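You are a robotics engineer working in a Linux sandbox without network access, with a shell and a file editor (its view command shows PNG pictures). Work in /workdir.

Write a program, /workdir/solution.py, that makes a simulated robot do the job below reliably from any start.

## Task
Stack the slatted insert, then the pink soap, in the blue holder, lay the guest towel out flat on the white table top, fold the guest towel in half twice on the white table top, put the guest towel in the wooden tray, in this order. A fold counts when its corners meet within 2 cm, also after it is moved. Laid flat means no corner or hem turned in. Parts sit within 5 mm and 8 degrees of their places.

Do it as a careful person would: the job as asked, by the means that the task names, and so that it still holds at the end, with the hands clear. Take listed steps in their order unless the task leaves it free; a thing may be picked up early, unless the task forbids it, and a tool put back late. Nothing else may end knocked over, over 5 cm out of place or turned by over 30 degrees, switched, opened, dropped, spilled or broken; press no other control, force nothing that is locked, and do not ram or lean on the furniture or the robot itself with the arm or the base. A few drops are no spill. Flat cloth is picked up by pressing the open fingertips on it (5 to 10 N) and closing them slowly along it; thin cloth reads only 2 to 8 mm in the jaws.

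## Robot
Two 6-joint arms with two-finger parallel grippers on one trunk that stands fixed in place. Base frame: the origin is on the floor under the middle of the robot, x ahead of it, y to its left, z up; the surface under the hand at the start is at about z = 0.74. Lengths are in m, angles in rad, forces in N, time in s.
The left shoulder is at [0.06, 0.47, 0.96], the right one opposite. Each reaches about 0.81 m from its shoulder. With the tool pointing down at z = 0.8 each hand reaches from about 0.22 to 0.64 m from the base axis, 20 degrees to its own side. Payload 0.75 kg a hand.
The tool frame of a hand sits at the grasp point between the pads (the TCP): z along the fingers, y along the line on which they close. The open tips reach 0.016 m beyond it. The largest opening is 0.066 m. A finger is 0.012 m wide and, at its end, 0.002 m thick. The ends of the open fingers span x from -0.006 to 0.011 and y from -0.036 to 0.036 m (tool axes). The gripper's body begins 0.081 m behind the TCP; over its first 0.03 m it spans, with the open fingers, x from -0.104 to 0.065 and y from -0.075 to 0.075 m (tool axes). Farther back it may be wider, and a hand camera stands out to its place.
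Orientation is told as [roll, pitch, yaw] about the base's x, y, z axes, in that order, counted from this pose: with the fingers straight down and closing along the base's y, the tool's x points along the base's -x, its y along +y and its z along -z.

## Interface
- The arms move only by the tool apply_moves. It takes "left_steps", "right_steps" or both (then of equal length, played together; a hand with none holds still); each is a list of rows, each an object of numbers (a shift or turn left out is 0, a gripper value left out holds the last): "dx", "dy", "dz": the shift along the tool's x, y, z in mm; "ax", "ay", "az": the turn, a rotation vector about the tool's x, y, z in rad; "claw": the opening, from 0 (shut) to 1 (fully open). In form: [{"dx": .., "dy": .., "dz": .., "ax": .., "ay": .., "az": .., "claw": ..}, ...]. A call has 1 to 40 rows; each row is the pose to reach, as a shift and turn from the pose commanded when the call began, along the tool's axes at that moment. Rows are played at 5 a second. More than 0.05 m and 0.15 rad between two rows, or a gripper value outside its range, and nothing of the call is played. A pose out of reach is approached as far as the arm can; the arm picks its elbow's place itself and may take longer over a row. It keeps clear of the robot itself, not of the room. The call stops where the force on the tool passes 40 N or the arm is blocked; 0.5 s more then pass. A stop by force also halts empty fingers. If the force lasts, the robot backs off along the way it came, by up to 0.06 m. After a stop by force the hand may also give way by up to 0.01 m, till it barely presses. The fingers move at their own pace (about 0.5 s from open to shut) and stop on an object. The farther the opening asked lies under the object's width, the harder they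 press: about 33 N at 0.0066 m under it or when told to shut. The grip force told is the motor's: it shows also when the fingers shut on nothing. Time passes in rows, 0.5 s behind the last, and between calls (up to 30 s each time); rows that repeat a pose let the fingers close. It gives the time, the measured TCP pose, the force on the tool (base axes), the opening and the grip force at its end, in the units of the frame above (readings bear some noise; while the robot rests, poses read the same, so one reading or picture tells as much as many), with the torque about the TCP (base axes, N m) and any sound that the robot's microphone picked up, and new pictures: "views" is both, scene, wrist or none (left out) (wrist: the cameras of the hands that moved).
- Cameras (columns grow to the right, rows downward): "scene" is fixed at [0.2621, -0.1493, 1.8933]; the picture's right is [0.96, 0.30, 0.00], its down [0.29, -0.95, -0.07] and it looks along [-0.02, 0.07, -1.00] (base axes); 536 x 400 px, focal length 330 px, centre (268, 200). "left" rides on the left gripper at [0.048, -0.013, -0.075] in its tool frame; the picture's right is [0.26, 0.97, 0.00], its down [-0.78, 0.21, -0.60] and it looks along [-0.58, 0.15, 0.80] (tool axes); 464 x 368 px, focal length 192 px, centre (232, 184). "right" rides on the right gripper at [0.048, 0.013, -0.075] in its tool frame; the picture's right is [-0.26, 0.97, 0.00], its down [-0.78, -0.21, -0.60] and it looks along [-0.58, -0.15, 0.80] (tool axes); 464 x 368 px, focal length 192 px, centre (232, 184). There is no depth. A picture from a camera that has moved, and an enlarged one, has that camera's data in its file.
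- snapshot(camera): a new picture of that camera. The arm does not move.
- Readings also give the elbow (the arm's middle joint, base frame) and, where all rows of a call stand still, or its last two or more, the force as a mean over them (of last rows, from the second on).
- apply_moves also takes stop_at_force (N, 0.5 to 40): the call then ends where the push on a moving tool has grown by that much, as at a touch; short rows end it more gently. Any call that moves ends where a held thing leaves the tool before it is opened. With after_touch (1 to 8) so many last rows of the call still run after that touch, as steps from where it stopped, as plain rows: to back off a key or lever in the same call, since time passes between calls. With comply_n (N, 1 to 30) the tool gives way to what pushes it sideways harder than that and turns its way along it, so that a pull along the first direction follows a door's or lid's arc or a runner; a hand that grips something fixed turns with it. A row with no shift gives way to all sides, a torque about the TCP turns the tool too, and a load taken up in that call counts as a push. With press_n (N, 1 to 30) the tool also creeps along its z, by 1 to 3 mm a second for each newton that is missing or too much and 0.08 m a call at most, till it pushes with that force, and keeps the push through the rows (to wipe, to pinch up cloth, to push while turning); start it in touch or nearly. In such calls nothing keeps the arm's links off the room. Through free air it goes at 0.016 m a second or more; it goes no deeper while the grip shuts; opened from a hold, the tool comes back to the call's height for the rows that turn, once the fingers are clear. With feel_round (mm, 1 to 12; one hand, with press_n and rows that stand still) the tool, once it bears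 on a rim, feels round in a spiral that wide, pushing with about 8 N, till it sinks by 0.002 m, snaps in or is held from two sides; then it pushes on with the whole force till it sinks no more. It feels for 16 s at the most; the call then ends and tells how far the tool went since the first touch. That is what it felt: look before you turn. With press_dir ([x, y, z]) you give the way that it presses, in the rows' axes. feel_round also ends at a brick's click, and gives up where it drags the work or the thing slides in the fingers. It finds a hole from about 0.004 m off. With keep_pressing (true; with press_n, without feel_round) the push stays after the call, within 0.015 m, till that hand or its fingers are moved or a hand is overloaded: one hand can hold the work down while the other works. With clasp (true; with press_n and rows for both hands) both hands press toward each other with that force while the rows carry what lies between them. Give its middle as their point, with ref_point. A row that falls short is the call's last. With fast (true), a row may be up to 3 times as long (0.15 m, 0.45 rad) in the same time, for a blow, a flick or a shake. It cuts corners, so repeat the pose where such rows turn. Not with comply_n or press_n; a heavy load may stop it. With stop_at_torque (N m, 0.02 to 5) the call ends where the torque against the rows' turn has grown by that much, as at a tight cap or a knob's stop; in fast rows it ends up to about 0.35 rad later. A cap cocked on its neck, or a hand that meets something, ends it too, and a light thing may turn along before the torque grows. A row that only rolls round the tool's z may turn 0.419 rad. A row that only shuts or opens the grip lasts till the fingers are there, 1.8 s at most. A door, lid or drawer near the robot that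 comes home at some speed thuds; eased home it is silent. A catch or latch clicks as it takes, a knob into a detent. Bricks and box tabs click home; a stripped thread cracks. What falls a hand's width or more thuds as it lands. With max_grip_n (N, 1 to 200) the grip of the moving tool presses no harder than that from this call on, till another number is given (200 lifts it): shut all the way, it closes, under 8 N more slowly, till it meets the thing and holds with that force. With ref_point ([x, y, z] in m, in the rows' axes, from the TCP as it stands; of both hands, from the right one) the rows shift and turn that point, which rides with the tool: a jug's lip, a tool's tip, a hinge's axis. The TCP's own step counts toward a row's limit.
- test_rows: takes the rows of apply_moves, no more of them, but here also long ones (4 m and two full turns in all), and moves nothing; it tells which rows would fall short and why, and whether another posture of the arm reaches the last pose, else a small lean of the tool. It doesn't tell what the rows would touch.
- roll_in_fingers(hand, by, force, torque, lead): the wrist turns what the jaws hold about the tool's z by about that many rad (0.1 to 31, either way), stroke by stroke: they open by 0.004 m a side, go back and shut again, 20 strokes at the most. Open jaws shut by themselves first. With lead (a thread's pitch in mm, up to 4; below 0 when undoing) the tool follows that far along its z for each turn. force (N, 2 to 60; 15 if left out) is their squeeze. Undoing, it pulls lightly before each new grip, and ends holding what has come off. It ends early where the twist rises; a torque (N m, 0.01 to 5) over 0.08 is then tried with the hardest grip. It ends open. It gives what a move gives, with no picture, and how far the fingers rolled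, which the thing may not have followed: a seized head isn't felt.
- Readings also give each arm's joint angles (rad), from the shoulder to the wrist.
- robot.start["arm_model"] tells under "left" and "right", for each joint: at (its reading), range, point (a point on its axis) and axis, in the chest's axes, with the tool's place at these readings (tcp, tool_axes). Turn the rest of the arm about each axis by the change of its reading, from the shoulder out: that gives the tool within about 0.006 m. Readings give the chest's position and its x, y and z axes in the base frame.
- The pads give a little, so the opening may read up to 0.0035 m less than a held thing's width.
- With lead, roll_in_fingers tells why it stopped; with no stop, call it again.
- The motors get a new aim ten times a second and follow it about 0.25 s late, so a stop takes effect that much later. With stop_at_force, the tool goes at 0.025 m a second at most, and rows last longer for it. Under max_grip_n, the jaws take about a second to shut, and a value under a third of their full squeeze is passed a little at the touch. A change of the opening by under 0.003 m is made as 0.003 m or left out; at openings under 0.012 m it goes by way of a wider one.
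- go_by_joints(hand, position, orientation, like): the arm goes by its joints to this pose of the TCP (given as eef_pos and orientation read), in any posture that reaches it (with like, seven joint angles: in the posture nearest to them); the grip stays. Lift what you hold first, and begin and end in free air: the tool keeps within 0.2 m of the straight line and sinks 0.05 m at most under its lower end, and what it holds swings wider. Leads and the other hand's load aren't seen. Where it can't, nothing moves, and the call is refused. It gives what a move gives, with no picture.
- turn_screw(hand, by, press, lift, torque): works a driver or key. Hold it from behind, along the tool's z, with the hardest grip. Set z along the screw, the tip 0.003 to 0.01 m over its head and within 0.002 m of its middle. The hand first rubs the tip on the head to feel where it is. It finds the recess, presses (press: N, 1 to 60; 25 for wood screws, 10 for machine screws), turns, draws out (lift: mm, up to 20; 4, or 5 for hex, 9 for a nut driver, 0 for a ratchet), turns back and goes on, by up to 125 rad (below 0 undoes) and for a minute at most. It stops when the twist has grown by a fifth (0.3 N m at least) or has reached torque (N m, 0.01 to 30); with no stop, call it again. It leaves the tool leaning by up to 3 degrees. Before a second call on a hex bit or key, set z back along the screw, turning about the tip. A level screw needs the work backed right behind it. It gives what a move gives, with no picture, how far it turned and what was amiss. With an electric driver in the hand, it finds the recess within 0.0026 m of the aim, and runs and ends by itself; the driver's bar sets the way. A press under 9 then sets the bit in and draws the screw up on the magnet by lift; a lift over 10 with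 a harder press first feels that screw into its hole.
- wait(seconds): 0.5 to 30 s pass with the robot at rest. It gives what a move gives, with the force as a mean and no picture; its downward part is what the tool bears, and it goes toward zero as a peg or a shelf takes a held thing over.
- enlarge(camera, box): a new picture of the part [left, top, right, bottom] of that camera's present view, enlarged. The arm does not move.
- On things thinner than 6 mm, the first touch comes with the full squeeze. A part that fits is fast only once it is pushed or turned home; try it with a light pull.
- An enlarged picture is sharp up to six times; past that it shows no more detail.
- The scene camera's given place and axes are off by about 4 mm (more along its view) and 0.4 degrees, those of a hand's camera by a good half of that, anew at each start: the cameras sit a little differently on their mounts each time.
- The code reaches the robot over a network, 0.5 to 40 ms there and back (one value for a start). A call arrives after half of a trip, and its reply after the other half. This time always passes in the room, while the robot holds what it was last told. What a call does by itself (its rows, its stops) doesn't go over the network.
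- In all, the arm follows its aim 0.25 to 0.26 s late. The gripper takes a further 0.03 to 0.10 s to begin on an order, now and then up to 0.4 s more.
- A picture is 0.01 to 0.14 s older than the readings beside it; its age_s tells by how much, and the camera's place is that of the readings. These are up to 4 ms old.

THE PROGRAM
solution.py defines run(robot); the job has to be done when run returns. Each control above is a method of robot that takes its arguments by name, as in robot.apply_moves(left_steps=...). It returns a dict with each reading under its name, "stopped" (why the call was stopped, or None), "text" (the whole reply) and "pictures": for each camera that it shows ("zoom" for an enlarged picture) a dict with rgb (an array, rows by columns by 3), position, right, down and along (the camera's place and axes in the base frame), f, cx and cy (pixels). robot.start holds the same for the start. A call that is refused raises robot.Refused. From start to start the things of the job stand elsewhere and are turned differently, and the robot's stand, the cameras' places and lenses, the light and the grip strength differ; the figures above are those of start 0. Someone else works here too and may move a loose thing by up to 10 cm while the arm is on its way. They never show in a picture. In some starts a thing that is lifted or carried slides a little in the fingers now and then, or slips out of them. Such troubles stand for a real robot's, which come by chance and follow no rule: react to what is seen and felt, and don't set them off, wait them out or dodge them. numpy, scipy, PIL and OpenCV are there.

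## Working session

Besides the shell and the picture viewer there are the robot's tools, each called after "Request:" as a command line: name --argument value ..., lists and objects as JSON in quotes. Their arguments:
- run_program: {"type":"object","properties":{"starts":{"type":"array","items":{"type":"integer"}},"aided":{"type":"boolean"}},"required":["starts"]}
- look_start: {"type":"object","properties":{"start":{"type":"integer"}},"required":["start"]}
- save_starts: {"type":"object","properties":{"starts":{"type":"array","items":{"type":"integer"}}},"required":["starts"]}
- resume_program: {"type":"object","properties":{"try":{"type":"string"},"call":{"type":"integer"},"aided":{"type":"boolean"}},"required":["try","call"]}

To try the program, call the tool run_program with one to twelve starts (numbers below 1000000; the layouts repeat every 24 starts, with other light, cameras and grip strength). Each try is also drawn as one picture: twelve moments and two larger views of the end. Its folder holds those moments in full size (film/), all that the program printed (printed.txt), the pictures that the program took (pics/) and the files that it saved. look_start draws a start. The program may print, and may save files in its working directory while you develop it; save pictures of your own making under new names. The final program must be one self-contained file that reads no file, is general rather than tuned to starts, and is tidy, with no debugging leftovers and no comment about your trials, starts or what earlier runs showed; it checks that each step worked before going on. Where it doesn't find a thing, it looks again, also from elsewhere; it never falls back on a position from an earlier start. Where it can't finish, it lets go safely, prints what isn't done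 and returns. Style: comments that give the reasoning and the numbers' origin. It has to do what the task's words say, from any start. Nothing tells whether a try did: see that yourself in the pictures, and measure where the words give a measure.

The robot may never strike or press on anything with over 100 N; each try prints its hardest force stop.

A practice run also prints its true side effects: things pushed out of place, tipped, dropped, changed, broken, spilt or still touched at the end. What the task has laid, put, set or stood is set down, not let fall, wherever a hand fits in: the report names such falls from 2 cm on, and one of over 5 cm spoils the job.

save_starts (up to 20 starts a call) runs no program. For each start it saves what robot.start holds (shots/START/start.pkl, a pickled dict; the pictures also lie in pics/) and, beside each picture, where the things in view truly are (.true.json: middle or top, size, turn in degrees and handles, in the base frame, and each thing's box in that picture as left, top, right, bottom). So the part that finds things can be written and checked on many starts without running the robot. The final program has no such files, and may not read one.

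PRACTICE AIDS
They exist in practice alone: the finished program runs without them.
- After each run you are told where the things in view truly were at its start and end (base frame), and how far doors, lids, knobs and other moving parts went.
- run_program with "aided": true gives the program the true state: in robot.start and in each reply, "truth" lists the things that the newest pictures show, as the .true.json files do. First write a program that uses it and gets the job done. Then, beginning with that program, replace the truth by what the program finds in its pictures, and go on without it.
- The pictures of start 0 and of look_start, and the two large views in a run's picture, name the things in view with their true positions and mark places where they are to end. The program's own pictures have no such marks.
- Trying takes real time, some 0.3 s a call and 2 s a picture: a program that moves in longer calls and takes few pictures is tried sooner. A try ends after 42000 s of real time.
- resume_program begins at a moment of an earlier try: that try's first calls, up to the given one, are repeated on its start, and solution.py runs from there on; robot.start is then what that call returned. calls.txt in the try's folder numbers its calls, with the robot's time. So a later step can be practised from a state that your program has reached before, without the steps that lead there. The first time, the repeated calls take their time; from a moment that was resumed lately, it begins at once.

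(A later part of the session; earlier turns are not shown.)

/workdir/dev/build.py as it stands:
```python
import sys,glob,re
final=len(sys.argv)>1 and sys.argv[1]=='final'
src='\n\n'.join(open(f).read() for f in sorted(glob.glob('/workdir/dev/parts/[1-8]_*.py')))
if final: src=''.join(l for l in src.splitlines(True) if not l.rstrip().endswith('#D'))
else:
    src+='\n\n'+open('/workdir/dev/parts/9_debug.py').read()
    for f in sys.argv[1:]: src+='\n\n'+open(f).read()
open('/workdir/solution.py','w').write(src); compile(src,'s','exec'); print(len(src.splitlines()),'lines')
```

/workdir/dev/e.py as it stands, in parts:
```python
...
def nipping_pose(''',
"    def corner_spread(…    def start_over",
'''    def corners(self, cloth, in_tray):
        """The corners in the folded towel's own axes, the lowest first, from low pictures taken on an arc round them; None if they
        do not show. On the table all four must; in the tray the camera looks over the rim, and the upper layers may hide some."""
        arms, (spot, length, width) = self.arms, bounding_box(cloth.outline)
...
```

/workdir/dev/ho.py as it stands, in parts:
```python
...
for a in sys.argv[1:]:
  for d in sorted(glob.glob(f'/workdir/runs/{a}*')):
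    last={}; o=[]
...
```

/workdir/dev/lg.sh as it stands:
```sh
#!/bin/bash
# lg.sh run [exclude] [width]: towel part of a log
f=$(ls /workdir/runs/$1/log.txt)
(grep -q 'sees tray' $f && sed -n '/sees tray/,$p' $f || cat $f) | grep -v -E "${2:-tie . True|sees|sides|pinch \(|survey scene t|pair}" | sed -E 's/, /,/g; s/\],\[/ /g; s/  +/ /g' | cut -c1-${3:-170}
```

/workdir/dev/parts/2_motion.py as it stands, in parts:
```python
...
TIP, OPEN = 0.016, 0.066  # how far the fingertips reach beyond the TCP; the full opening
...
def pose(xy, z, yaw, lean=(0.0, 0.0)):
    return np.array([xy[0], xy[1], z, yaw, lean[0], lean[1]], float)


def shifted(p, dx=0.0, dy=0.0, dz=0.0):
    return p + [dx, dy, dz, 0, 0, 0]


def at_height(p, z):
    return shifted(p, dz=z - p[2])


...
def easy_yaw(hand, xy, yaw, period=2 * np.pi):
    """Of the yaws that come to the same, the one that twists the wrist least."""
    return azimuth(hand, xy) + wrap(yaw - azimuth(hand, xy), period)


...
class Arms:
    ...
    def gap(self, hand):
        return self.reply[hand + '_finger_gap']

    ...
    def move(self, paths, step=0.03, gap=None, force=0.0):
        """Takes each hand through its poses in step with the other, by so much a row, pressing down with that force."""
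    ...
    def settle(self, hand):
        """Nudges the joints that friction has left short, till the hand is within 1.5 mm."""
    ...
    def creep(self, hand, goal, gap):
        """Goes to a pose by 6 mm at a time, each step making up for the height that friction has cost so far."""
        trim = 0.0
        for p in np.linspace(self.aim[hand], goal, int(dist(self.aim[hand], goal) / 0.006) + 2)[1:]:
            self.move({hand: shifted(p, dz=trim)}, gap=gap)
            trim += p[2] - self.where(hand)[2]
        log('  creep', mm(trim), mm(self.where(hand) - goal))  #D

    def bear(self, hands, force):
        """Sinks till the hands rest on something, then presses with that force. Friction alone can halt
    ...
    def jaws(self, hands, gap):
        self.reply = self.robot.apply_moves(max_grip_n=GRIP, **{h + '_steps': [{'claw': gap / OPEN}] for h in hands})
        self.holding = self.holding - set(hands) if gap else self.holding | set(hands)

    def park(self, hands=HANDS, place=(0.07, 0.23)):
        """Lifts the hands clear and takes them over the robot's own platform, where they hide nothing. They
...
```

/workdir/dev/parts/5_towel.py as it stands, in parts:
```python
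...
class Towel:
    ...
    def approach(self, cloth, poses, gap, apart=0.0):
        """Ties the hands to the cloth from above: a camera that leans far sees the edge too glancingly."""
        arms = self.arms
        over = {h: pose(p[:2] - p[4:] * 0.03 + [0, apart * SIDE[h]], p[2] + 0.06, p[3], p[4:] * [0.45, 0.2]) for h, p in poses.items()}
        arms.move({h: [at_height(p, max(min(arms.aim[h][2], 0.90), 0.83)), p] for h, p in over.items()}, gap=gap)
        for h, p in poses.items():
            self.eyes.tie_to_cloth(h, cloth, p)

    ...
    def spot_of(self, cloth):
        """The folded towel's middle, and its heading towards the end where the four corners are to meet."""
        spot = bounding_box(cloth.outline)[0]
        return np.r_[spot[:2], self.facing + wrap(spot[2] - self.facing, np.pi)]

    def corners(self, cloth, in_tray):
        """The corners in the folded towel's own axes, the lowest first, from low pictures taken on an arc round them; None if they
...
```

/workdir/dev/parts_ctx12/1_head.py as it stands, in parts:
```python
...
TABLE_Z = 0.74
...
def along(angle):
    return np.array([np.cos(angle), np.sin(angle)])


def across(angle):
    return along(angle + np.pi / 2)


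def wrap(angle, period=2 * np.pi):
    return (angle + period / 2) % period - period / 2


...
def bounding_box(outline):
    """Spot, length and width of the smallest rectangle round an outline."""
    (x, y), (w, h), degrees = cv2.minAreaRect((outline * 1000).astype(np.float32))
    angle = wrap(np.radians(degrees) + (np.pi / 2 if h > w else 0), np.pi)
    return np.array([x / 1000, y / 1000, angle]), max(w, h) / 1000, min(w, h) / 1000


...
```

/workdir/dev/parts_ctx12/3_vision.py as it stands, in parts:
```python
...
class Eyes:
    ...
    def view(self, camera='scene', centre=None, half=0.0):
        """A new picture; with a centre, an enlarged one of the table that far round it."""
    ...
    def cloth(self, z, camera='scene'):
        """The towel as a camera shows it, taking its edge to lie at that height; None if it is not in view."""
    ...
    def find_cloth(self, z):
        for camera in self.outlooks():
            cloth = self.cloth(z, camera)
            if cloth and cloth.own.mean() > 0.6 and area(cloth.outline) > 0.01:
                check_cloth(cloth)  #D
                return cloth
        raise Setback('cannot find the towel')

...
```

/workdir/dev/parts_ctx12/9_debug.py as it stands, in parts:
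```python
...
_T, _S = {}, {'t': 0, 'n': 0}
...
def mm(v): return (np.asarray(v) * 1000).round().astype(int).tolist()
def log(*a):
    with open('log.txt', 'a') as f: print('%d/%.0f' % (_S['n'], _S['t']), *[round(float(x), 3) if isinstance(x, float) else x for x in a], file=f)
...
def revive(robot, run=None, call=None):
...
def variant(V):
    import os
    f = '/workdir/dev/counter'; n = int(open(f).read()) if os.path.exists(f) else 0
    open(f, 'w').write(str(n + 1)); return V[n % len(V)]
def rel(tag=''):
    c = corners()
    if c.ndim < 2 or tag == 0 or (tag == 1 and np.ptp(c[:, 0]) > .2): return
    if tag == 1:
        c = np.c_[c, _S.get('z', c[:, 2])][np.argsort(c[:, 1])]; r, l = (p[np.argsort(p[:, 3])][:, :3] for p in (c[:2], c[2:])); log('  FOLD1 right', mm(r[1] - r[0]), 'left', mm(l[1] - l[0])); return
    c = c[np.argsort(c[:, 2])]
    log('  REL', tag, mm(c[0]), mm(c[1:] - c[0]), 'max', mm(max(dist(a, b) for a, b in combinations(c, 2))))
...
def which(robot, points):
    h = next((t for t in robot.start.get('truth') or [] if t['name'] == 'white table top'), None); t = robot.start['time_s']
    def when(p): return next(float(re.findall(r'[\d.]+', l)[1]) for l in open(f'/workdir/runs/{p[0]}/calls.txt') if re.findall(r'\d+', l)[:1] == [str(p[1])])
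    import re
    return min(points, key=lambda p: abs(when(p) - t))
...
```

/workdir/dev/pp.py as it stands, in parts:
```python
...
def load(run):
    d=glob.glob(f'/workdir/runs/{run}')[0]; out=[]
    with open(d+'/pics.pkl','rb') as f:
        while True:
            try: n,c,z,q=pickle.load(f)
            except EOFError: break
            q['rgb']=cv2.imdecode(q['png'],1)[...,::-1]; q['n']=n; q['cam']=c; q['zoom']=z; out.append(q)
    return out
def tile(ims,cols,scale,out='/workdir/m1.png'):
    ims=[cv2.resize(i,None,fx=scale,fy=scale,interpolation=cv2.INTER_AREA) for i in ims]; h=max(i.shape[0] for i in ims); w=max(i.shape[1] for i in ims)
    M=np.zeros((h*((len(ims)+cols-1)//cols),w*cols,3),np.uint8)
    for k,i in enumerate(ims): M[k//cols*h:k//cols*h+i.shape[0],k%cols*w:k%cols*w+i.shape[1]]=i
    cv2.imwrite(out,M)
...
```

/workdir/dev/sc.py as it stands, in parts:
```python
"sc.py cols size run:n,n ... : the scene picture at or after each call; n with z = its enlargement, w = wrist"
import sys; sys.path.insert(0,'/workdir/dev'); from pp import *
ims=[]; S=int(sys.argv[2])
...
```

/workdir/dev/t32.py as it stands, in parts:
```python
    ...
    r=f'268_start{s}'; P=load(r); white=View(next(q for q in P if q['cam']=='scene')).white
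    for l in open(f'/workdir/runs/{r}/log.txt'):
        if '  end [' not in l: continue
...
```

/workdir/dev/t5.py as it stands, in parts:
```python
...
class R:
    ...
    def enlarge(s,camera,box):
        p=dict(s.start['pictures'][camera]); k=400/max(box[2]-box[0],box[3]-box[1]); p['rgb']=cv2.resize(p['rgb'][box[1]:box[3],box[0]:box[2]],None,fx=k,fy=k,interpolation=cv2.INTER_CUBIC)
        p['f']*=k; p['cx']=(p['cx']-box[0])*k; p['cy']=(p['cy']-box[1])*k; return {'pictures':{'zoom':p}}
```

```bash
cd /workdir; cat > dev/x26.py <<'E'
PTS = [('280_start74', 361), ('292_start109', 1197), ('292_start116', 345), ('292_start107', 988), ('245_start51', 480)]
def lay(tag):
    c = corners()[_S['order']]; k = np.array(_T['guest towel']['corners']); an = wrap(bounding_box(k[:, :2])[0][2], np.pi)
    log('L', tag, ' '.join('%d,%d' % tuple(mm((c[i] - c[1])[:2] @ np.array([along(an), across(an)]).T)) for i in (0, 2, 3)), 'a%.2f' % an)
def look(self, tag):
    self.eyes.view(RIGHT); self.arms.robot.enlarge(camera=RIGHT, box=[130, 70, 300, 240]); lay(tag)
def nip(self, cloth, crease, way):
    arms, V = self.arms, _S['V']; gap = V.get('gap', .05)
    def at(u, v): return crease + along(way) * v - across(way) * u
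    before = nipping_pose(at(V['path'][0][0], -.02), TABLE_Z + 0.005, way, gap)
    arms.move({RIGHT: pose(before, 0.92, before[3], before[4:] / 3)})
    self.approach(cloth, {RIGHT: before}, gap)
    arms.move({RIGHT: shifted(before, dz=0.025)}, step=0.015)
    arms.move({RIGHT: before}, step=0.006)
    arms.settle(RIGHT)
    arms.bear([RIGHT], 0.5)
    table = TABLE_Z + 0.005 + arms.aim[RIGHT][2] - before[2] + V.get('up', .0015)
    for u, v in V['path']:
        inside = at(u, v)
        arms.creep(RIGHT, nipping_pose(inside, table, way, gap), gap); look(self, 'in f%.1f' % arms.reply['right_contact_force'][2])
    for k, narrower in enumerate((0.038, 0.026, 0.016)):
        arms.move({RIGHT: nipping_pose(inside, table + 0.001 + V.get('rise', 0) * (k + 1) / 3, way, narrower)}, step=0.003, gap=narrower)
    arms.jaws([RIGHT], 0.0); look(self, 'shut%.1f' % (arms.gap(RIGHT) * 1000))
def carry(self, cloth):
    arms, (spot, _, width), V = self.arms, bounding_box(cloth.outline), _S['V']
    end, ahead = self.spot_of(cloth)[2], V.get('ahead', .015); z = V.get('z', .805)
    nip(self, cloth, spot[:2] - across(end) * width / 2 + along(end) * ahead, end + np.pi / 2)
    arms.move({RIGHT: at_height(arms.aim[RIGHT], z)}, step=0.015)
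    axis = wrap(self.tray[2], np.pi)
    def over_tray(leftward, z, lean=0.9): return pose(self.tray[:2] + along(axis) * ahead + across(axis) * leftward, z, axis, across(axis) * lean)
    for l in (.17, .07, -.03):
        arms.move({RIGHT: over_tray(l, z)}, step=0.013); self.eyes.view(RIGHT); lay(str(l))
    arms.move({RIGHT: over_tray(-0.053, 0.775, 0.7)}, step=0.012)
    arms.jaws([RIGHT], 0.03)
    arms.move({RIGHT: [over_tray(-0.08, 0.80, 0.7), over_tray(-0.10, 0.88, 0.4)]}, step=0.015)
def run(robot):
    arms, eyes, towel, stack = revive(robot, *which(robot, PTS))
    _S['V'] = v = variant(VS); log('VAR', v)
    c = eyes.find_cloth(.755); _S['order'] = np.argsort(corners()[:, 2]); lay('0')
    carry(towel, c)
    c = eyes.find_cloth(.755); lay('end'); rel(2)
VS = [dict(path=[(-.09, .004), (-.045, .010), (0, .012)])]
E
python3 dev/build.py dev/x26.py; cat dev/lo.sh
```

```text
1632 lines
#!/bin/bash
cd /workdir; for d in $(ls runs | tail -$1); do echo -n "${d/_start/s} "; dev/lg.sh $d "survey|sees|peek|cloth|sides|tie|bear|pinch \(|extent|creep| low | end |lower|${2:-zzz}" 110 | cut -d' ' -f2- | sed -E 's/^!! (.)[a-z]+ None .*(robot.s body|posture|reach).*/!\1 \2/' | uniq | tr '\n' ';' | sed -E "s/REL 2 \[[-0-9,]+\]/Q/g; s/FOLD1 right/F/g; s/ left//g; s/['{}]//g; s/: /=/g"; echo; done
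```

Request:
resume_program --try "280_start74" --call 361 --aided true

```text
start 74: the program ran to its end; ended at 552 s after 62 calls; force stops 0; side effects: none; picture: runs/293_start74/film.png
truly, at the start (base frame, m): soap holder middle [0.513, -0.071, 0.748], turned -22.0 degrees; slatted insert middle [0.435, 0.377, 0.748], turned 62.0 degrees; guest soap middle [0.695, 0.188, 0.753], turned 84.0 degrees; guest towel middle [0.274, 0.198, 0.761], its own corners [[0.251, 0.295, 0.743], [0.238, 0.162, 0.743], [0.233, 0.136, 0.788], [0.341, 0.313, 0.743]], 26% lying open; white table top top [0.52, -0.12, 0.74], turned -90.0 degrees; towel tray top [0.482, -0.442, 0.746], turned -84.0 degrees
truly, at the end (base frame, m): soap holder middle [0.561, 0.316, 0.748], turned -44.0 degrees; slatted insert middle [0.561, 0.315, 0.754], turned 137.0 degrees; guest soap middle [0.56, 0.317, 0.776], turned 136.0 degrees; guest towel middle [0.49, -0.445, 0.759], its own corners [[0.587, -0.377, 0.761], [0.577, -0.379, 0.753], [0.573, -0.375, 0.749], [0.577, -0.376, 0.773]], 27% lying open; white table top top [0.52, -0.12, 0.74], turned -90.0 degrees; towel tray top [0.482, -0.442, 0.746], turned -84.0 degrees
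```

```bash
cd /workdir; cat > dev/cz.py <<'E'
"cz.py n cols size : right-hand enlargements and the last scene enlargement of the last n runs, and their L lines"
import sys,os; sys.path.insert(0,'/workdir/dev'); from pp import *
ims=[]; S=int(sys.argv[3])
for r in sorted(os.listdir('/workdir/runs'))[-int(sys.argv[1]):]:
    P=[q for q in load(r) if q['zoom']]
    ims+=[cv2.resize(bgr(q,r[:3]+' '),(S,S),interpolation=cv2.INTER_AREA) for q in [q for q in P if q['cam']!='scene']+P[-1:]]
    print(r,' | '.join(l.split(' ',1)[1].strip().replace('L ','').replace(', ',',') for l in open(f'/workdir/runs/{r}/log.txt') if any(k in l for k in(' L ','VAR','creep','!!'))))
tile(ims,int(sys.argv[2]),1)
E
python3 dev/cz.py 1 5 260
```

```text
293_start74 VAR {'path': [(-0.09,0.004),(-0.045,0.01),(0,0.012)]} | 0 -4,2 9,3 1,0 a-0.05 | creep 3 [0,0,0,0,0,-10] | in f0.9 -4,2 9,4 1,1 a-0.06 | creep 2 [0,0,0,-6,0,-5] | in f1.6 -4,1 9,2 2,0 a-0.05 | creep 1 [0,-1,0,-1,-3,-2] | in f1.9 -4,1 9,3 2,1 a-0.03 | shut9.9 -4,2 9,2 1,1 a-0.04 | 0.17 -5,2 9,2 0,4 a0.10 | 0.07 -5,1 9,3 0,4 a0.10 | -0.03 -3,4 11,1 0,5 a0.04 | end -4,4 10,2 0,3 a0.04
```

View /workdir/m1.png

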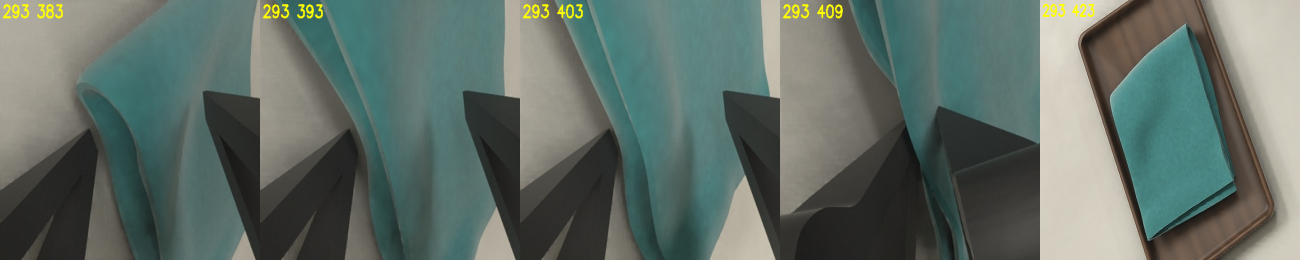

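```bash
cd /workdir; sed -i "1s/.*/PTS = [('280_start74', 361), ('283_start87', 502), ('292_start116', 345), ('292_start107', 988)]/" dev/x26.py; python3 dev/build.py dev/x26.py
```

```text
1632 lines
```

Request:
resume_program --try "292_start116" --call 345 --aided true

```text
start 116: the program ran to its end; ended at 538 s after 62 calls; force stops 0; side effects: none; picture: runs/294_start116/film.png
truly, at the start (base frame, m): soap holder middle [0.612, 0.218, 0.748], turned -166.0 degrees; slatted insert middle [0.606, 0.367, 0.748], turned -102.0 degrees; guest soap middle [0.532, -0.051, 0.753], turned 83.0 degrees; guest towel middle [0.403, 0.259, 0.758], its own corners [[0.389, 0.364, 0.743], [0.358, 0.233, 0.743], [0.355, 0.14, 0.762], [0.474, 0.374, 0.743]], 34% lying open; white table top top [0.57, -0.07, 0.74], turned -90.0 degrees; towel tray top [0.492, -0.449, 0.746], turned -83.0 degrees
truly, at the end (base frame, m): soap holder middle [0.58, 0.291, 0.748], turned -174.0 degrees; slatted insert middle [0.581, 0.294, 0.754], turned -174.0 degrees; guest soap middle [0.58, 0.292, 0.776], turned 6.0 degrees; guest towel middle [0.51, -0.444, 0.758], its own corners [[0.594, -0.368, 0.75], [0.584, -0.368, 0.772], [0.602, -0.369, 0.759], [0.602, -0.371, 0.753]], 25% lying open; white table top top [0.57, -0.07, 0.74], turned -90.0 degrees; towel tray top [0.492, -0.449, 0.746], turned -83.0 degrees
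```

Request:
resume_program --try "283_start87" --call 502 --aided true

```text
start 87: the program ran to its end; ended at 763 s after 62 calls; force stops 0; side effects: none; picture: runs/295_start87/film.png
truly, at the start (base frame, m): soap holder middle [0.584, 0.303, 0.748], turned 10.0 degrees; slatted insert middle [0.502, 0.54, 0.748], turned -108.0 degrees; guest soap middle [0.566, 0.062, 0.753], turned 141.0 degrees; guest towel middle [0.364, 0.311, 0.761], its own corners [[0.356, 0.411, 0.743], [0.321, 0.282, 0.743], [0.313, 0.253, 0.793], [0.448, 0.41, 0.743]], 26% lying open; white table top top [0.57, 0.03, 0.74], turned -90.0 degrees; towel tray top [0.497, -0.204, 0.746], turned -78.0 degrees; wooden tray middle [0.497, -0.204, 0.751], turned -78.0 degrees
truly, at the end (base frame, m): soap holder middle [0.614, 0.467, 0.748], turned 32.0 degrees; slatted insert middle [0.615, 0.466, 0.754], turned -148.0 degrees; guest soap middle [0.615, 0.465, 0.776], turned -148.0 degrees; guest towel middle [0.504, -0.201, 0.759], its own corners [[0.584, -0.129, 0.768], [0.576, -0.1, 0.749], [0.597, -0.133, 0.753], [0.586, -0.131, 0.763]], 28% lying open; white table top top [0.57, 0.03, 0.74], turned -90.0 degrees; towel tray top [0.497, -0.204, 0.746], turned -78.0 degrees
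```

Request:
resume_program --try "292_start107" --call 988 --aided true

```text
start 107: the program ran to its end; ended at 1538 s after 62 calls; force stops 0; side effects: none; picture: runs/296_start107/film.png
truly, at the start (base frame, m): soap holder middle [0.538, 0.247, 0.748], turned 157.0 degrees; slatted insert middle [0.515, 0.117, 0.748], turned -148.0 degrees; guest soap middle [0.501, -0.022, 0.753], turned -138.0 degrees; guest towel middle [0.282, 0.222, 0.76], its own corners [[0.294, 0.313, 0.743], [0.23, 0.199, 0.743], [0.308, 0.1, 0.743], [0.389, 0.308, 0.743]], 31% lying open; white table top top [0.52, -0.12, 0.74], turned -90.0 degrees; towel tray top [0.44, -0.353, 0.746], turned -70.0 degrees; wooden tray middle [0.44, -0.353, 0.751], turned -70.0 degrees
truly, at the end (base frame, m): soap holder middle [0.565, 0.342, 0.748], turned 146.0 degrees; slatted insert middle [0.566, 0.342, 0.754], turned 147.0 degrees; guest soap middle [0.568, 0.344, 0.776], turned 145.0 degrees; guest towel middle [0.453, -0.342, 0.757], its own corners [[0.503, -0.239, 0.749], [0.499, -0.245, 0.773], [0.515, -0.243, 0.761], [0.511, -0.239, 0.754]], 26% lying open; white table top top [0.52, -0.12, 0.74], turned -90.0 degrees; towel tray top [0.44, -0.353, 0.746], turned -70.0 degrees
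```

```bash
cd /workdir; python3 dev/cz.py 3 5 230 | sed 's/creep[^|]*| //g'
```

```text
294_start116 VAR {'path': [(-0.09,0.004),(-0.045,0.01),(0,0.012)]} | 0 -5,1 0,5 -17,5 a-0.13 | in f2.4 -5,1 0,5 -17,5 a-0.14 | in f2.3 -6,1 -1,5 -18,5 a-0.13 | in f2.2 -6,2 -1,5 -18,5 a-0.05 | shut10.4 -6,2 -1,4 -18,4 a-0.07 | 0.17 -6,2 -1,4 -17,8 a0.11 | 0.07 -5,2 0,5 -17,6 a0.14 | -0.03 -7,5 0,3 -16,9 a0.10 | end -8,4 0,2 -18,5 a0.11
295_start87 VAR {'path': [(-0.09,0.004),(-0.045,0.01),(0,0.012)]} | 0 -6,3 -13,7 -12,7 a0.08 | in f1.9 -6,3 -13,7 -12,7 a0.08 | in f1.1 -6,3 -13,7 -12,7 a0.08 | in f2.4 -7,5 -13,7 -13,7 a0.09 | shut8.7 -6,3 -12,6 -13,5 a0.08 | 0.17 -5,5 -12,7 -12,7 a0.20 | 0.07 -8,19 -13,5 -13,5 a0.10 | -0.03 -11,32 -10,6 -11,9 a0.23 | end -12,37 -10,5 -12,7 a0.24
296_start107 VAR {'path': [(-0.09,0.004),(-0.045,0.01),(0,0.012)]} | 0 -9,-2 0,5 -12,6 a-0.20 | in f1.2 -9,-2 0,5 -12,6 a-0.20 | in f1.7 -8,-1 0,6 -13,6 a-0.12 | in f1.2 -8,-1 1,6 -12,6 a-0.05 | shut9.8 -8,-2 1,5 -12,5 a-0.06 | 0.17 -9,0 1,4 -12,8 a0.37 | 0.07 -8,-2 0,1 -12,4 a0.49 | -0.03 -8,4 0,-4 -15,1 a0.46 | end -7,4 2,-5 -13,0 a0.49
```

View /workdir/m1.png

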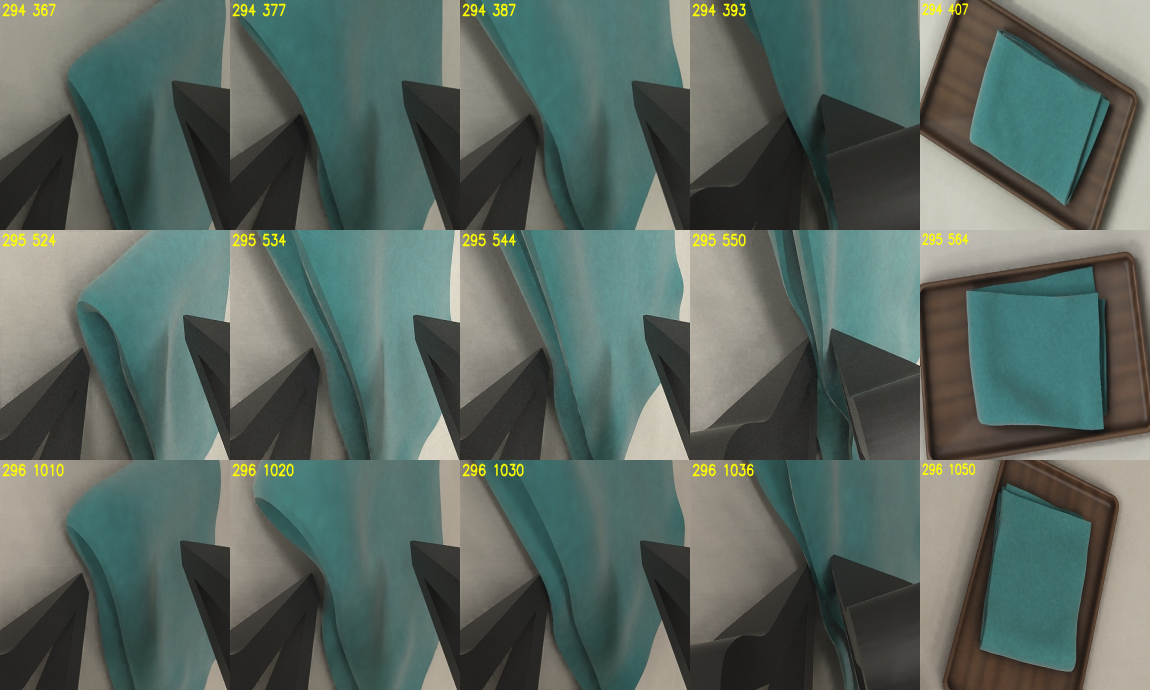

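```bash
cd /workdir; grep -hE "bear|tie" runs/29[3-6]_*/log.txt; sed -i 's/^VS = .*/VS = [dict(path=[(-.135, .012), (-.09, .012), (0, .012)]), dict(path=[(-.115, .004), (-.06, .010), (0, .012)], up=0.0)]/' dev/x26.py; echo 0 > dev/counter; python3 dev/build.py dev/x26.py
```

```text
368/503   tie r True [-3, 4, -1, -9, -9, 0] rest [1, 41] 103
375/511   bear 2.0 [760] [14.0]
352/490   tie r True [5, 3, 1, -13, 5, 8] rest [0, 16] 91
360/498   bear 2.0 [759] [15.0]
509/716   tie r True [-3, 2, 0, -5, -8, 4] rest [0, 1] 69
516/724   bear 2.0 [763] [9.7]
995/1491   tie r True [-1, 2, 0, -4, -5, -1] rest [0, 17] 79
1002/1499   bear 2.0 [762] [11.2]
1632 lines
```

Request:
resume_program --try "283_start87" --call 502 --aided true

```text
start 87: the program ran to its end; ended at 767 s after 68 calls; force stops 0; side effects: none; picture: runs/297_start87/film.png
truly, at the start (base frame, m): soap holder middle [0.584, 0.303, 0.748], turned 10.0 degrees; slatted insert middle [0.502, 0.54, 0.748], turned -108.0 degrees; guest soap middle [0.566, 0.062, 0.753], turned 141.0 degrees; guest towel middle [0.364, 0.311, 0.761], its own corners [[0.356, 0.411, 0.743], [0.321, 0.282, 0.743], [0.313, 0.253, 0.793], [0.448, 0.41, 0.743]], 26% lying open; white table top top [0.57, 0.03, 0.74], turned -90.0 degrees; towel tray top [0.497, -0.204, 0.746], turned -78.0 degrees; wooden tray middle [0.497, -0.204, 0.751], turned -78.0 degrees
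truly, at the end (base frame, m): soap holder middle [0.614, 0.467, 0.748], turned 32.0 degrees; slatted insert middle [0.615, 0.466, 0.754], turned -148.0 degrees; guest soap middle [0.615, 0.465, 0.776], turned -148.0 degrees; guest towel middle [0.521, -0.196, 0.76], its own corners [[0.562, -0.099, 0.783], [0.55, -0.083, 0.783], [0.574, -0.097, 0.77], [0.565, -0.1, 0.777]], 28% lying open; white table top top [0.57, 0.03, 0.74], turned -90.0 degrees; towel tray top [0.497, -0.204, 0.746], turned -78.0 degrees
```

Request:
resume_program --try "283_start87" --call 502 --aided true

```text
start 87: the program ran to its end; ended at 763 s after 63 calls; force stops 0; side effects: none; picture: runs/298_start87/film.png
truly, at the start (base frame, m): soap holder middle [0.584, 0.303, 0.748], turned 10.0 degrees; slatted insert middle [0.502, 0.54, 0.748], turned -108.0 degrees; guest soap middle [0.566, 0.062, 0.753], turned 141.0 degrees; guest towel middle [0.364, 0.311, 0.761], its own corners [[0.356, 0.411, 0.743], [0.321, 0.282, 0.743], [0.313, 0.253, 0.793], [0.448, 0.41, 0.743]], 26% lying open; white table top top [0.57, 0.03, 0.74], turned -90.0 degrees; towel tray top [0.497, -0.204, 0.746], turned -78.0 degrees; wooden tray middle [0.497, -0.204, 0.751], turned -78.0 degrees
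truly, at the end (base frame, m): soap holder middle [0.614, 0.467, 0.748], turned 32.0 degrees; slatted insert middle [0.615, 0.466, 0.754], turned -148.0 degrees; guest soap middle [0.615, 0.465, 0.776], turned -148.0 degrees; guest towel middle [0.51, -0.204, 0.759], its own corners [[0.568, -0.112, 0.768], [0.562, -0.096, 0.769], [0.582, -0.115, 0.754], [0.572, -0.114, 0.764]], 28% lying open; white table top top [0.57, 0.03, 0.74], turned -90.0 degrees; towel tray top [0.497, -0.204, 0.746], turned -78.0 degrees
```

```bash
cd /workdir; python3 dev/cz.py 2 5 260
```

```text
297_start87 VAR {'path': [(-0.135,0.012),(-0.09,0.012),(0,0.012)]} | 0 -6,3 -13,7 -12,7 a0.08 | creep 1 [1,0,1,-4,8,-2] | in f2.2 -6,3 -13,7 -12,7 a0.08 | creep 2 [-1,0,0,0,0,2] | in f1.0 -6,4 -13,7 -12,7 a0.09 | creep 0 [-1,1,2,1,-5,1] | in f1.2 -6,4 -14,8 -13,7 a0.40 | shut10.1 -6,4 -13,7 -14,5 a0.39 | 0.17 -6,5 -12,6 -13,6 a0.55 | 0.07 -5,10 -11,5 -13,4 a0.58 | -0.03 -7,32 -8,4 -10,5 a0.66 | end -11,25 -9,3 -11,5 a0.62
298_start87 VAR {'path': [(-0.115,0.004),(-0.06,0.01),(0,0.012)],'up': 0.0} | 0 -6,3 -13,7 -12,7 a0.08 | creep -1 [8,-2,0,-10,12,0] | in f5.2 -6,3 -13,7 -12,7 a0.08 | creep -3 [-11,6,0,18,-23,1] | in f5.8 -6,3 -13,7 -12,7 a0.09 | creep -8 [-15,12,-1,23,-31,7] | in f7.3 -5,3 -13,7 -13,7 a0.20 | shut10.1 -5,3 -12,6 -12,5 a0.21 | 0.17 -6,4 -12,7 -12,7 a0.35 | 0.07 -6,16 -12,6 -13,6 a0.40 | -0.03 -11,22 -10,6 -12,10 a0.43 | end -10,26 -9,5 -11,9 a0.44
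```

View /workdir/m1.png

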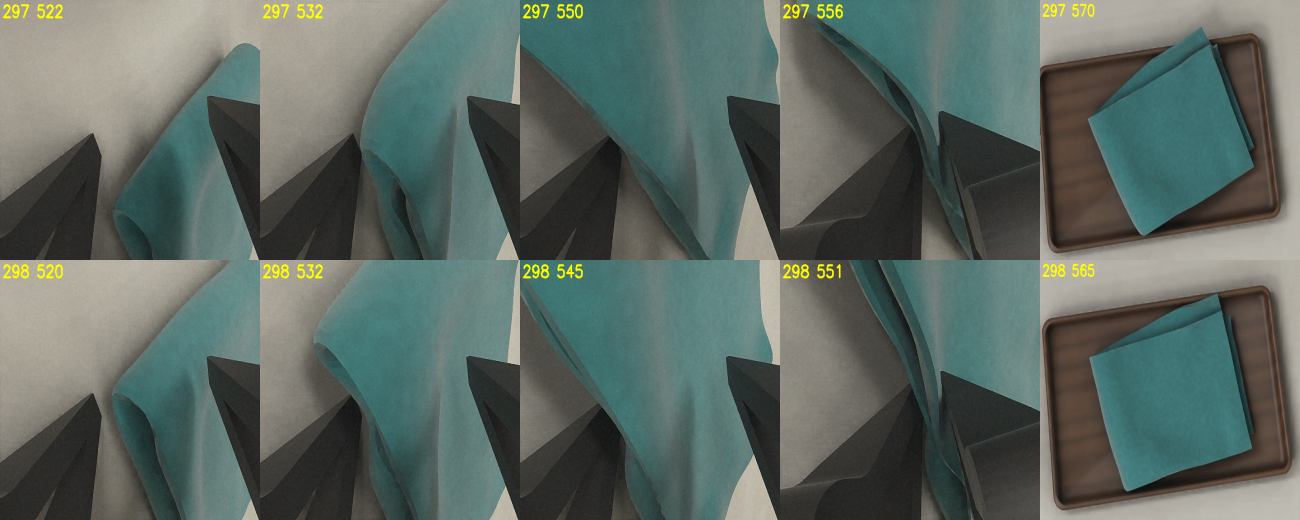

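```bash
cd /workdir; python3 - <<'E'
s=open('dev/x26.py').read()
s=s.replace("along(axis) * ahead + across(axis) * leftward, z, axis, across(axis) * lean)","along(axis) * (ahead - V.get('slant', 0) * leftward) + across(axis) * leftward, z, axis, across(axis) * lean)")
s=s.replace("""    for l in (.17, .07, -.03):
        arms.move({RIGHT: over_tray(l, z)}, step=0.013); self.eyes.view(RIGHT); lay(str(l))""","""    for l in (.15, .07, .02, -.03):
        arms.move({RIGHT: over_tray(l, z if l > 0 else .805, V.get('lean', .9) if l > 0 else .9)}, step=0.013); self.eyes.view(RIGHT); lay(str(l))""")
s=s[:s.index('VS = ')]+"VS = [dict(path=[(-.115, .003), (-.03, .008), (0, .012)], ahead=.03, z=.835), dict(path=[(-.13, .003), (-.03, .008), (0, .012)], ahead=.045, z=.815, slant=.3, lean=1.25)]\n"
open('dev/x26.py','w').write(s)
E
echo 0 > dev/counter; python3 dev/build.py dev/x26.py
```

```text
1632 lines
```

Request:
resume_program --try "283_start87" --call 502 --aided true

```text
start 87: the program ran to its end; ended at 765 s after 65 calls; force stops 0; side effects: none; picture: runs/299_start87/film.png
truly, at the start (base frame, m): soap holder middle [0.584, 0.303, 0.748], turned 10.0 degrees; slatted insert middle [0.502, 0.54, 0.748], turned -108.0 degrees; guest soap middle [0.566, 0.062, 0.753], turned 141.0 degrees; guest towel middle [0.364, 0.311, 0.761], its own corners [[0.356, 0.411, 0.743], [0.321, 0.282, 0.743], [0.313, 0.253, 0.793], [0.448, 0.41, 0.743]], 26% lying open; white table top top [0.57, 0.03, 0.74], turned -90.0 degrees; towel tray top [0.497, -0.204, 0.746], turned -78.0 degrees; wooden tray middle [0.497, -0.204, 0.751], turned -78.0 degrees
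truly, at the end (base frame, m): soap holder middle [0.614, 0.467, 0.748], turned 32.0 degrees; slatted insert middle [0.615, 0.466, 0.754], turned -148.0 degrees; guest soap middle [0.615, 0.465, 0.776], turned -148.0 degrees; guest towel middle [0.508, -0.199, 0.759], its own corners [[0.591, -0.133, 0.769], [0.589, -0.105, 0.749], [0.604, -0.137, 0.754], [0.593, -0.134, 0.763]], 28% lying open; white table top top [0.57, 0.03, 0.74], turned -90.0 degrees; towel tray top [0.497, -0.204, 0.746], turned -78.0 degrees
```

Request:
resume_program --try "283_start87" --call 502 --aided true

```text
start 87: the program ran to its end; ended at 766 s after 67 calls; force stops 0; side effects: none; picture: runs/300_start87/film.png
truly, at the start (base frame, m): soap holder middle [0.584, 0.303, 0.748], turned 10.0 degrees; slatted insert middle [0.502, 0.54, 0.748], turned -108.0 degrees; guest soap middle [0.566, 0.062, 0.753], turned 141.0 degrees; guest towel middle [0.364, 0.311, 0.761], its own corners [[0.356, 0.411, 0.743], [0.321, 0.282, 0.743], [0.313, 0.253, 0.793], [0.448, 0.41, 0.743]], 26% lying open; white table top top [0.57, 0.03, 0.74], turned -90.0 degrees; towel tray top [0.497, -0.204, 0.746], turned -78.0 degrees; wooden tray middle [0.497, -0.204, 0.751], turned -78.0 degrees
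truly, at the end (base frame, m): soap holder middle [0.614, 0.467, 0.748], turned 32.0 degrees; slatted insert middle [0.615, 0.466, 0.754], turned -148.0 degrees; guest soap middle [0.615, 0.465, 0.776], turned -148.0 degrees; guest towel middle [0.534, -0.189, 0.76], its own corners [[0.627, -0.139, 0.769], [0.625, -0.11, 0.749], [0.638, -0.14, 0.754], [0.628, -0.135, 0.763]], 28% lying open; white table top top [0.57, 0.03, 0.74], turned -90.0 degrees; towel tray top [0.497, -0.204, 0.746], turned -78.0 degrees
```

```bash
cd /workdir; python3 dev/cz.py 2 5 220 | sed 's/creep[^|]*| //g'
```

```text
299_start87 VAR {'path': [(-0.115,0.003),(-0.03,0.008),(0,0.012)],'ahead': 0.03,'z': 0.835} | 0 -6,3 -13,7 -12,7 a0.08 | in f1.2 -6,3 -13,7 -12,7 a0.08 | in f2.5 -6,3 -13,7 -12,7 a0.08 | in f2.9 -7,4 -13,7 -14,6 a0.09 | shut9.0 -6,3 -13,5 -12,4 a0.07 | 0.15 -5,17 -10,9 -11,12 a0.20 | 0.07 -9,24 -11,7 -14,10 a-0.03 | 0.02 -8,25 -10,5 -12,8 a0.12 | -0.03 -8,34 -11,6 -12,7 a0.17 | end -13,33 -11,4 -13,5 a0.07
300_start87 VAR {'path': [(-0.13,0.003),(-0.03,0.008),(0,0.012)],'ahead': 0.045,'z': 0.815,'slant': 0.3,'lean': 1.25} | 0 -6,3 -13,7 -12,7 a0.08 | in f1.8 -6,3 -13,7 -12,7 a0.08 | in f1.7 -6,3 -13,7 -13,7 a0.08 | in f2.6 -6,4 -13,6 -12,6 a0.10 | shut8.7 -6,4 -11,5 -11,3 a0.08 | 0.15 -5,18 -11,7 -12,9 a-0.07 | 0.07 -10,20 -13,6 -15,6 a-0.22 | 0.02 -9,26 -10,5 -11,4 a-0.06 | -0.03 -11,31 -10,5 -11,3 a-0.02 | end -15,29 -10,4 -11,0 a-0.06
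```

View /workdir/m1.png

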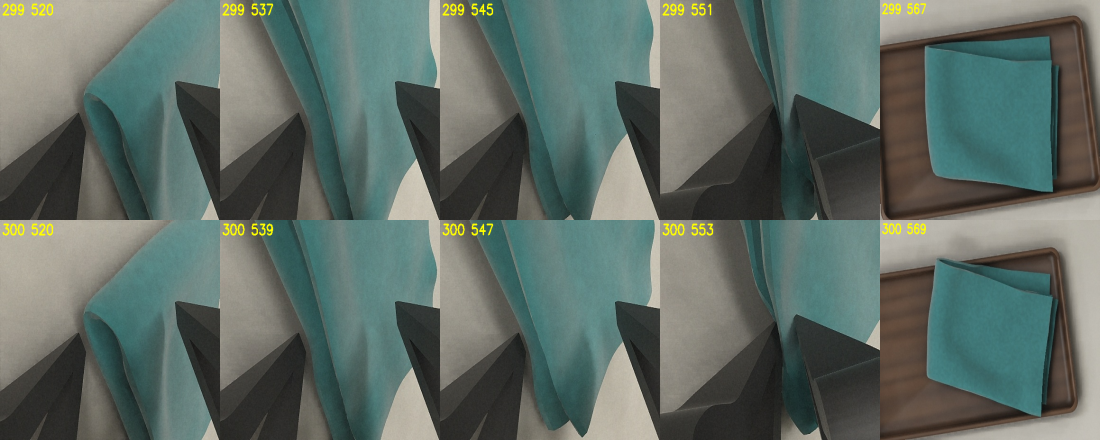

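```bash
cd /workdir; python3 - <<'E'
s=open('dev/x26.py').read()
s=s.replace("    for u, v in V['path']:","""    if V.get('pin'):
        xy = at(0, .11); yaw = way + np.pi + .3; yaw = easy_yaw(LEFT, xy, yaw); pin = pose(xy, TABLE_Z + .028, yaw, along(yaw) * .35)
        arms.move({LEFT: [at_height(shifted(pin, *along(way) * .05), .87), shifted(pin, dz=.025)]}, gap=OPEN); arms.move({LEFT: pin}, step=.006); arms.bear([LEFT], 3.0)
    for u, v in V['path']:""")
s=s.replace("def carry(self","    if V.get('pin'): arms.move({LEFT: shifted(pin, *along(way) * .01, .03)}, step=.01); arms.park([LEFT])\ndef carry(self")
s=s[:s.index('VS = ')]+"VS = [dict(pin=1, path=[(-.145, .012), (-.07, .012), (0, .012)], ahead=.025), dict(pin=1, path=[(-.145, .02), (-.07, .02), (0, .02)], ahead=.025)]\n"
open('dev/x26.py','w').write(s)
E
echo 0 > dev/counter; python3 dev/build.py dev/x26.py
```

```text
1636 lines
```

Request:
resume_program --try "283_start87" --call 502 --aided true

```text
start 87: the program ran to its end; ended at 785 s after 83 calls; force stops 0; side effects: none; picture: runs/301_start87/film.png
truly, at the start (base frame, m): soap holder middle [0.584, 0.303, 0.748], turned 10.0 degrees; slatted insert middle [0.502, 0.54, 0.748], turned -108.0 degrees; guest soap middle [0.566, 0.062, 0.753], turned 141.0 degrees; guest towel middle [0.364, 0.311, 0.761], its own corners [[0.356, 0.411, 0.743], [0.321, 0.282, 0.743], [0.313, 0.253, 0.793], [0.448, 0.41, 0.743]], 26% lying open; white table top top [0.57, 0.03, 0.74], turned -90.0 degrees; towel tray top [0.497, -0.204, 0.746], turned -78.0 degrees; wooden tray middle [0.497, -0.204, 0.751], turned -78.0 degrees
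truly, at the end (base frame, m): soap holder middle [0.614, 0.467, 0.748], turned 32.0 degrees; slatted insert middle [0.615, 0.466, 0.754], turned -148.0 degrees; guest soap middle [0.615, 0.465, 0.776], turned -148.0 degrees; guest towel middle [0.506, -0.2, 0.759], its own corners [[0.584, -0.127, 0.768], [0.583, -0.103, 0.749], [0.598, -0.132, 0.755], [0.585, -0.126, 0.763]], 27% lying open; white table top top [0.57, 0.03, 0.74], turned -90.0 degrees; towel tray top [0.497, -0.204, 0.746], turned -78.0 degrees
```

Request:
resume_program --try "283_start87" --call 502 --aided true

```text
start 87: the program ran to its end; ended at 788 s after 87 calls; force stops 0; side effects: none; picture: runs/302_start87/film.png
truly, at the start (base frame, m): soap holder middle [0.584, 0.303, 0.748], turned 10.0 degrees; slatted insert middle [0.502, 0.54, 0.748], turned -108.0 degrees; guest soap middle [0.566, 0.062, 0.753], turned 141.0 degrees; guest towel middle [0.364, 0.311, 0.761], its own corners [[0.356, 0.411, 0.743], [0.321, 0.282, 0.743], [0.313, 0.253, 0.793], [0.448, 0.41, 0.743]], 26% lying open; white table top top [0.57, 0.03, 0.74], turned -90.0 degrees; towel tray top [0.497, -0.204, 0.746], turned -78.0 degrees; wooden tray middle [0.497, -0.204, 0.751], turned -78.0 degrees
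truly, at the end (base frame, m): soap holder middle [0.614, 0.467, 0.748], turned 32.0 degrees; slatted insert middle [0.615, 0.466, 0.754], turned -148.0 degrees; guest soap middle [0.615, 0.465, 0.776], turned -148.0 degrees; guest towel middle [0.505, -0.207, 0.76], its own corners [[0.577, -0.128, 0.768], [0.576, -0.108, 0.749], [0.593, -0.134, 0.755], [0.581, -0.13, 0.763]], 27% lying open; white table top top [0.57, 0.03, 0.74], turned -90.0 degrees; towel tray top [0.497, -0.204, 0.746], turned -78.0 degrees
```

```bash
cd /workdir; python3 dev/cz.py 2 5 220 | sed 's/creep[^|]*| //g'
```

```text
301_start87 VAR {'pin': 1,'path': [(-0.145,0.012),(-0.07,0.012),(0,0.012)],'ahead': 0.025} | 0 -6,3 -13,7 -12,7 a0.08 | in f2.8 -6,4 -14,7 -16,6 a0.09 | in f2.0 -6,4 -14,7 -15,7 a0.10 | in f2.0 -6,4 -14,7 -15,7 a0.10 | shut9.2 -6,4 -14,6 -15,7 a0.10 | 0.15 -5,6 -11,9 -11,7 a0.22 | 0.07 -7,10 -14,7 -13,5 a0.05 | 0.02 -7,26 -11,8 -11,6 a0.20 | -0.03 -8,28 -11,9 -13,8 a0.23 | end -8,32 -11,9 -13,8 a0.22
302_start87 VAR {'pin': 1,'path': [(-0.145,0.02),(-0.07,0.02),(0,0.02)],'ahead': 0.025} | 0 -6,3 -13,7 -12,7 a0.08 | in f1.4 -6,4 -14,7 -15,7 a0.09 | in f2.4 -6,4 -14,8 -15,8 a0.12 | in f1.9 -6,4 -14,8 -15,8 a0.12 | shut10.1 -6,4 -14,8 -15,8 a0.12 | 0.15 -5,5 -11,9 -10,8 a0.27 | 0.07 -5,10 -12,6 -12,6 a0.12 | 0.02 -8,24 -11,7 -13,7 a0.26 | -0.03 -6,30 -9,9 -12,13 a0.30 | end -10,30 -11,7 -14,10 a0.27
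```

View /workdir/m1.png

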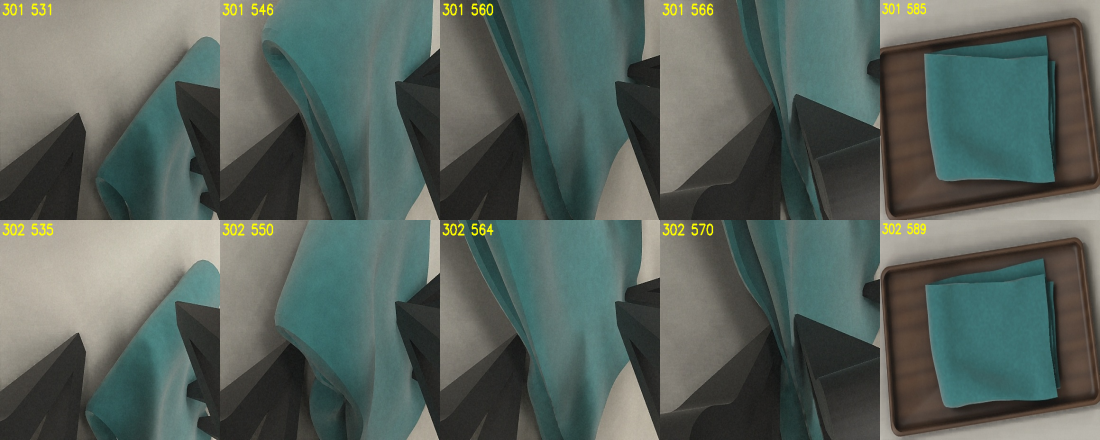

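```bash
cd /workdir; cat > dev/t35.py <<'E'
import sys,pickle; sys.path.insert(0,'/workdir/dev'); from pp import *
ims=[]
for r,a in (('302*',564),('293*',403)):
    P=[q for q in load(r) if q['cam']=='right']; Z=[q for q in P if q['zoom']][-2:]; W=[q for q in P if not q['zoom']]
    W=[W[-4],W[-3]] if r=='302*' else W[-3:-1]
    for q in Z: h=q['rgb'].shape[0]; q['rgb']=q['rgb'][int(h*.2):int(h*.9),int(h*.1):int(h*.8)]
    for q in W: q['rgb']=q['rgb'][0:300,40:340]
    ims+=Z+W
tile([bgr(dict(q,rgb=(255*(cv2.resize(q['rgb'],(380,380))/255)**.7).astype(np.uint8))) for q in ims],4,1)
E
python3 dev/t35.py
```

```text
(no output)
```

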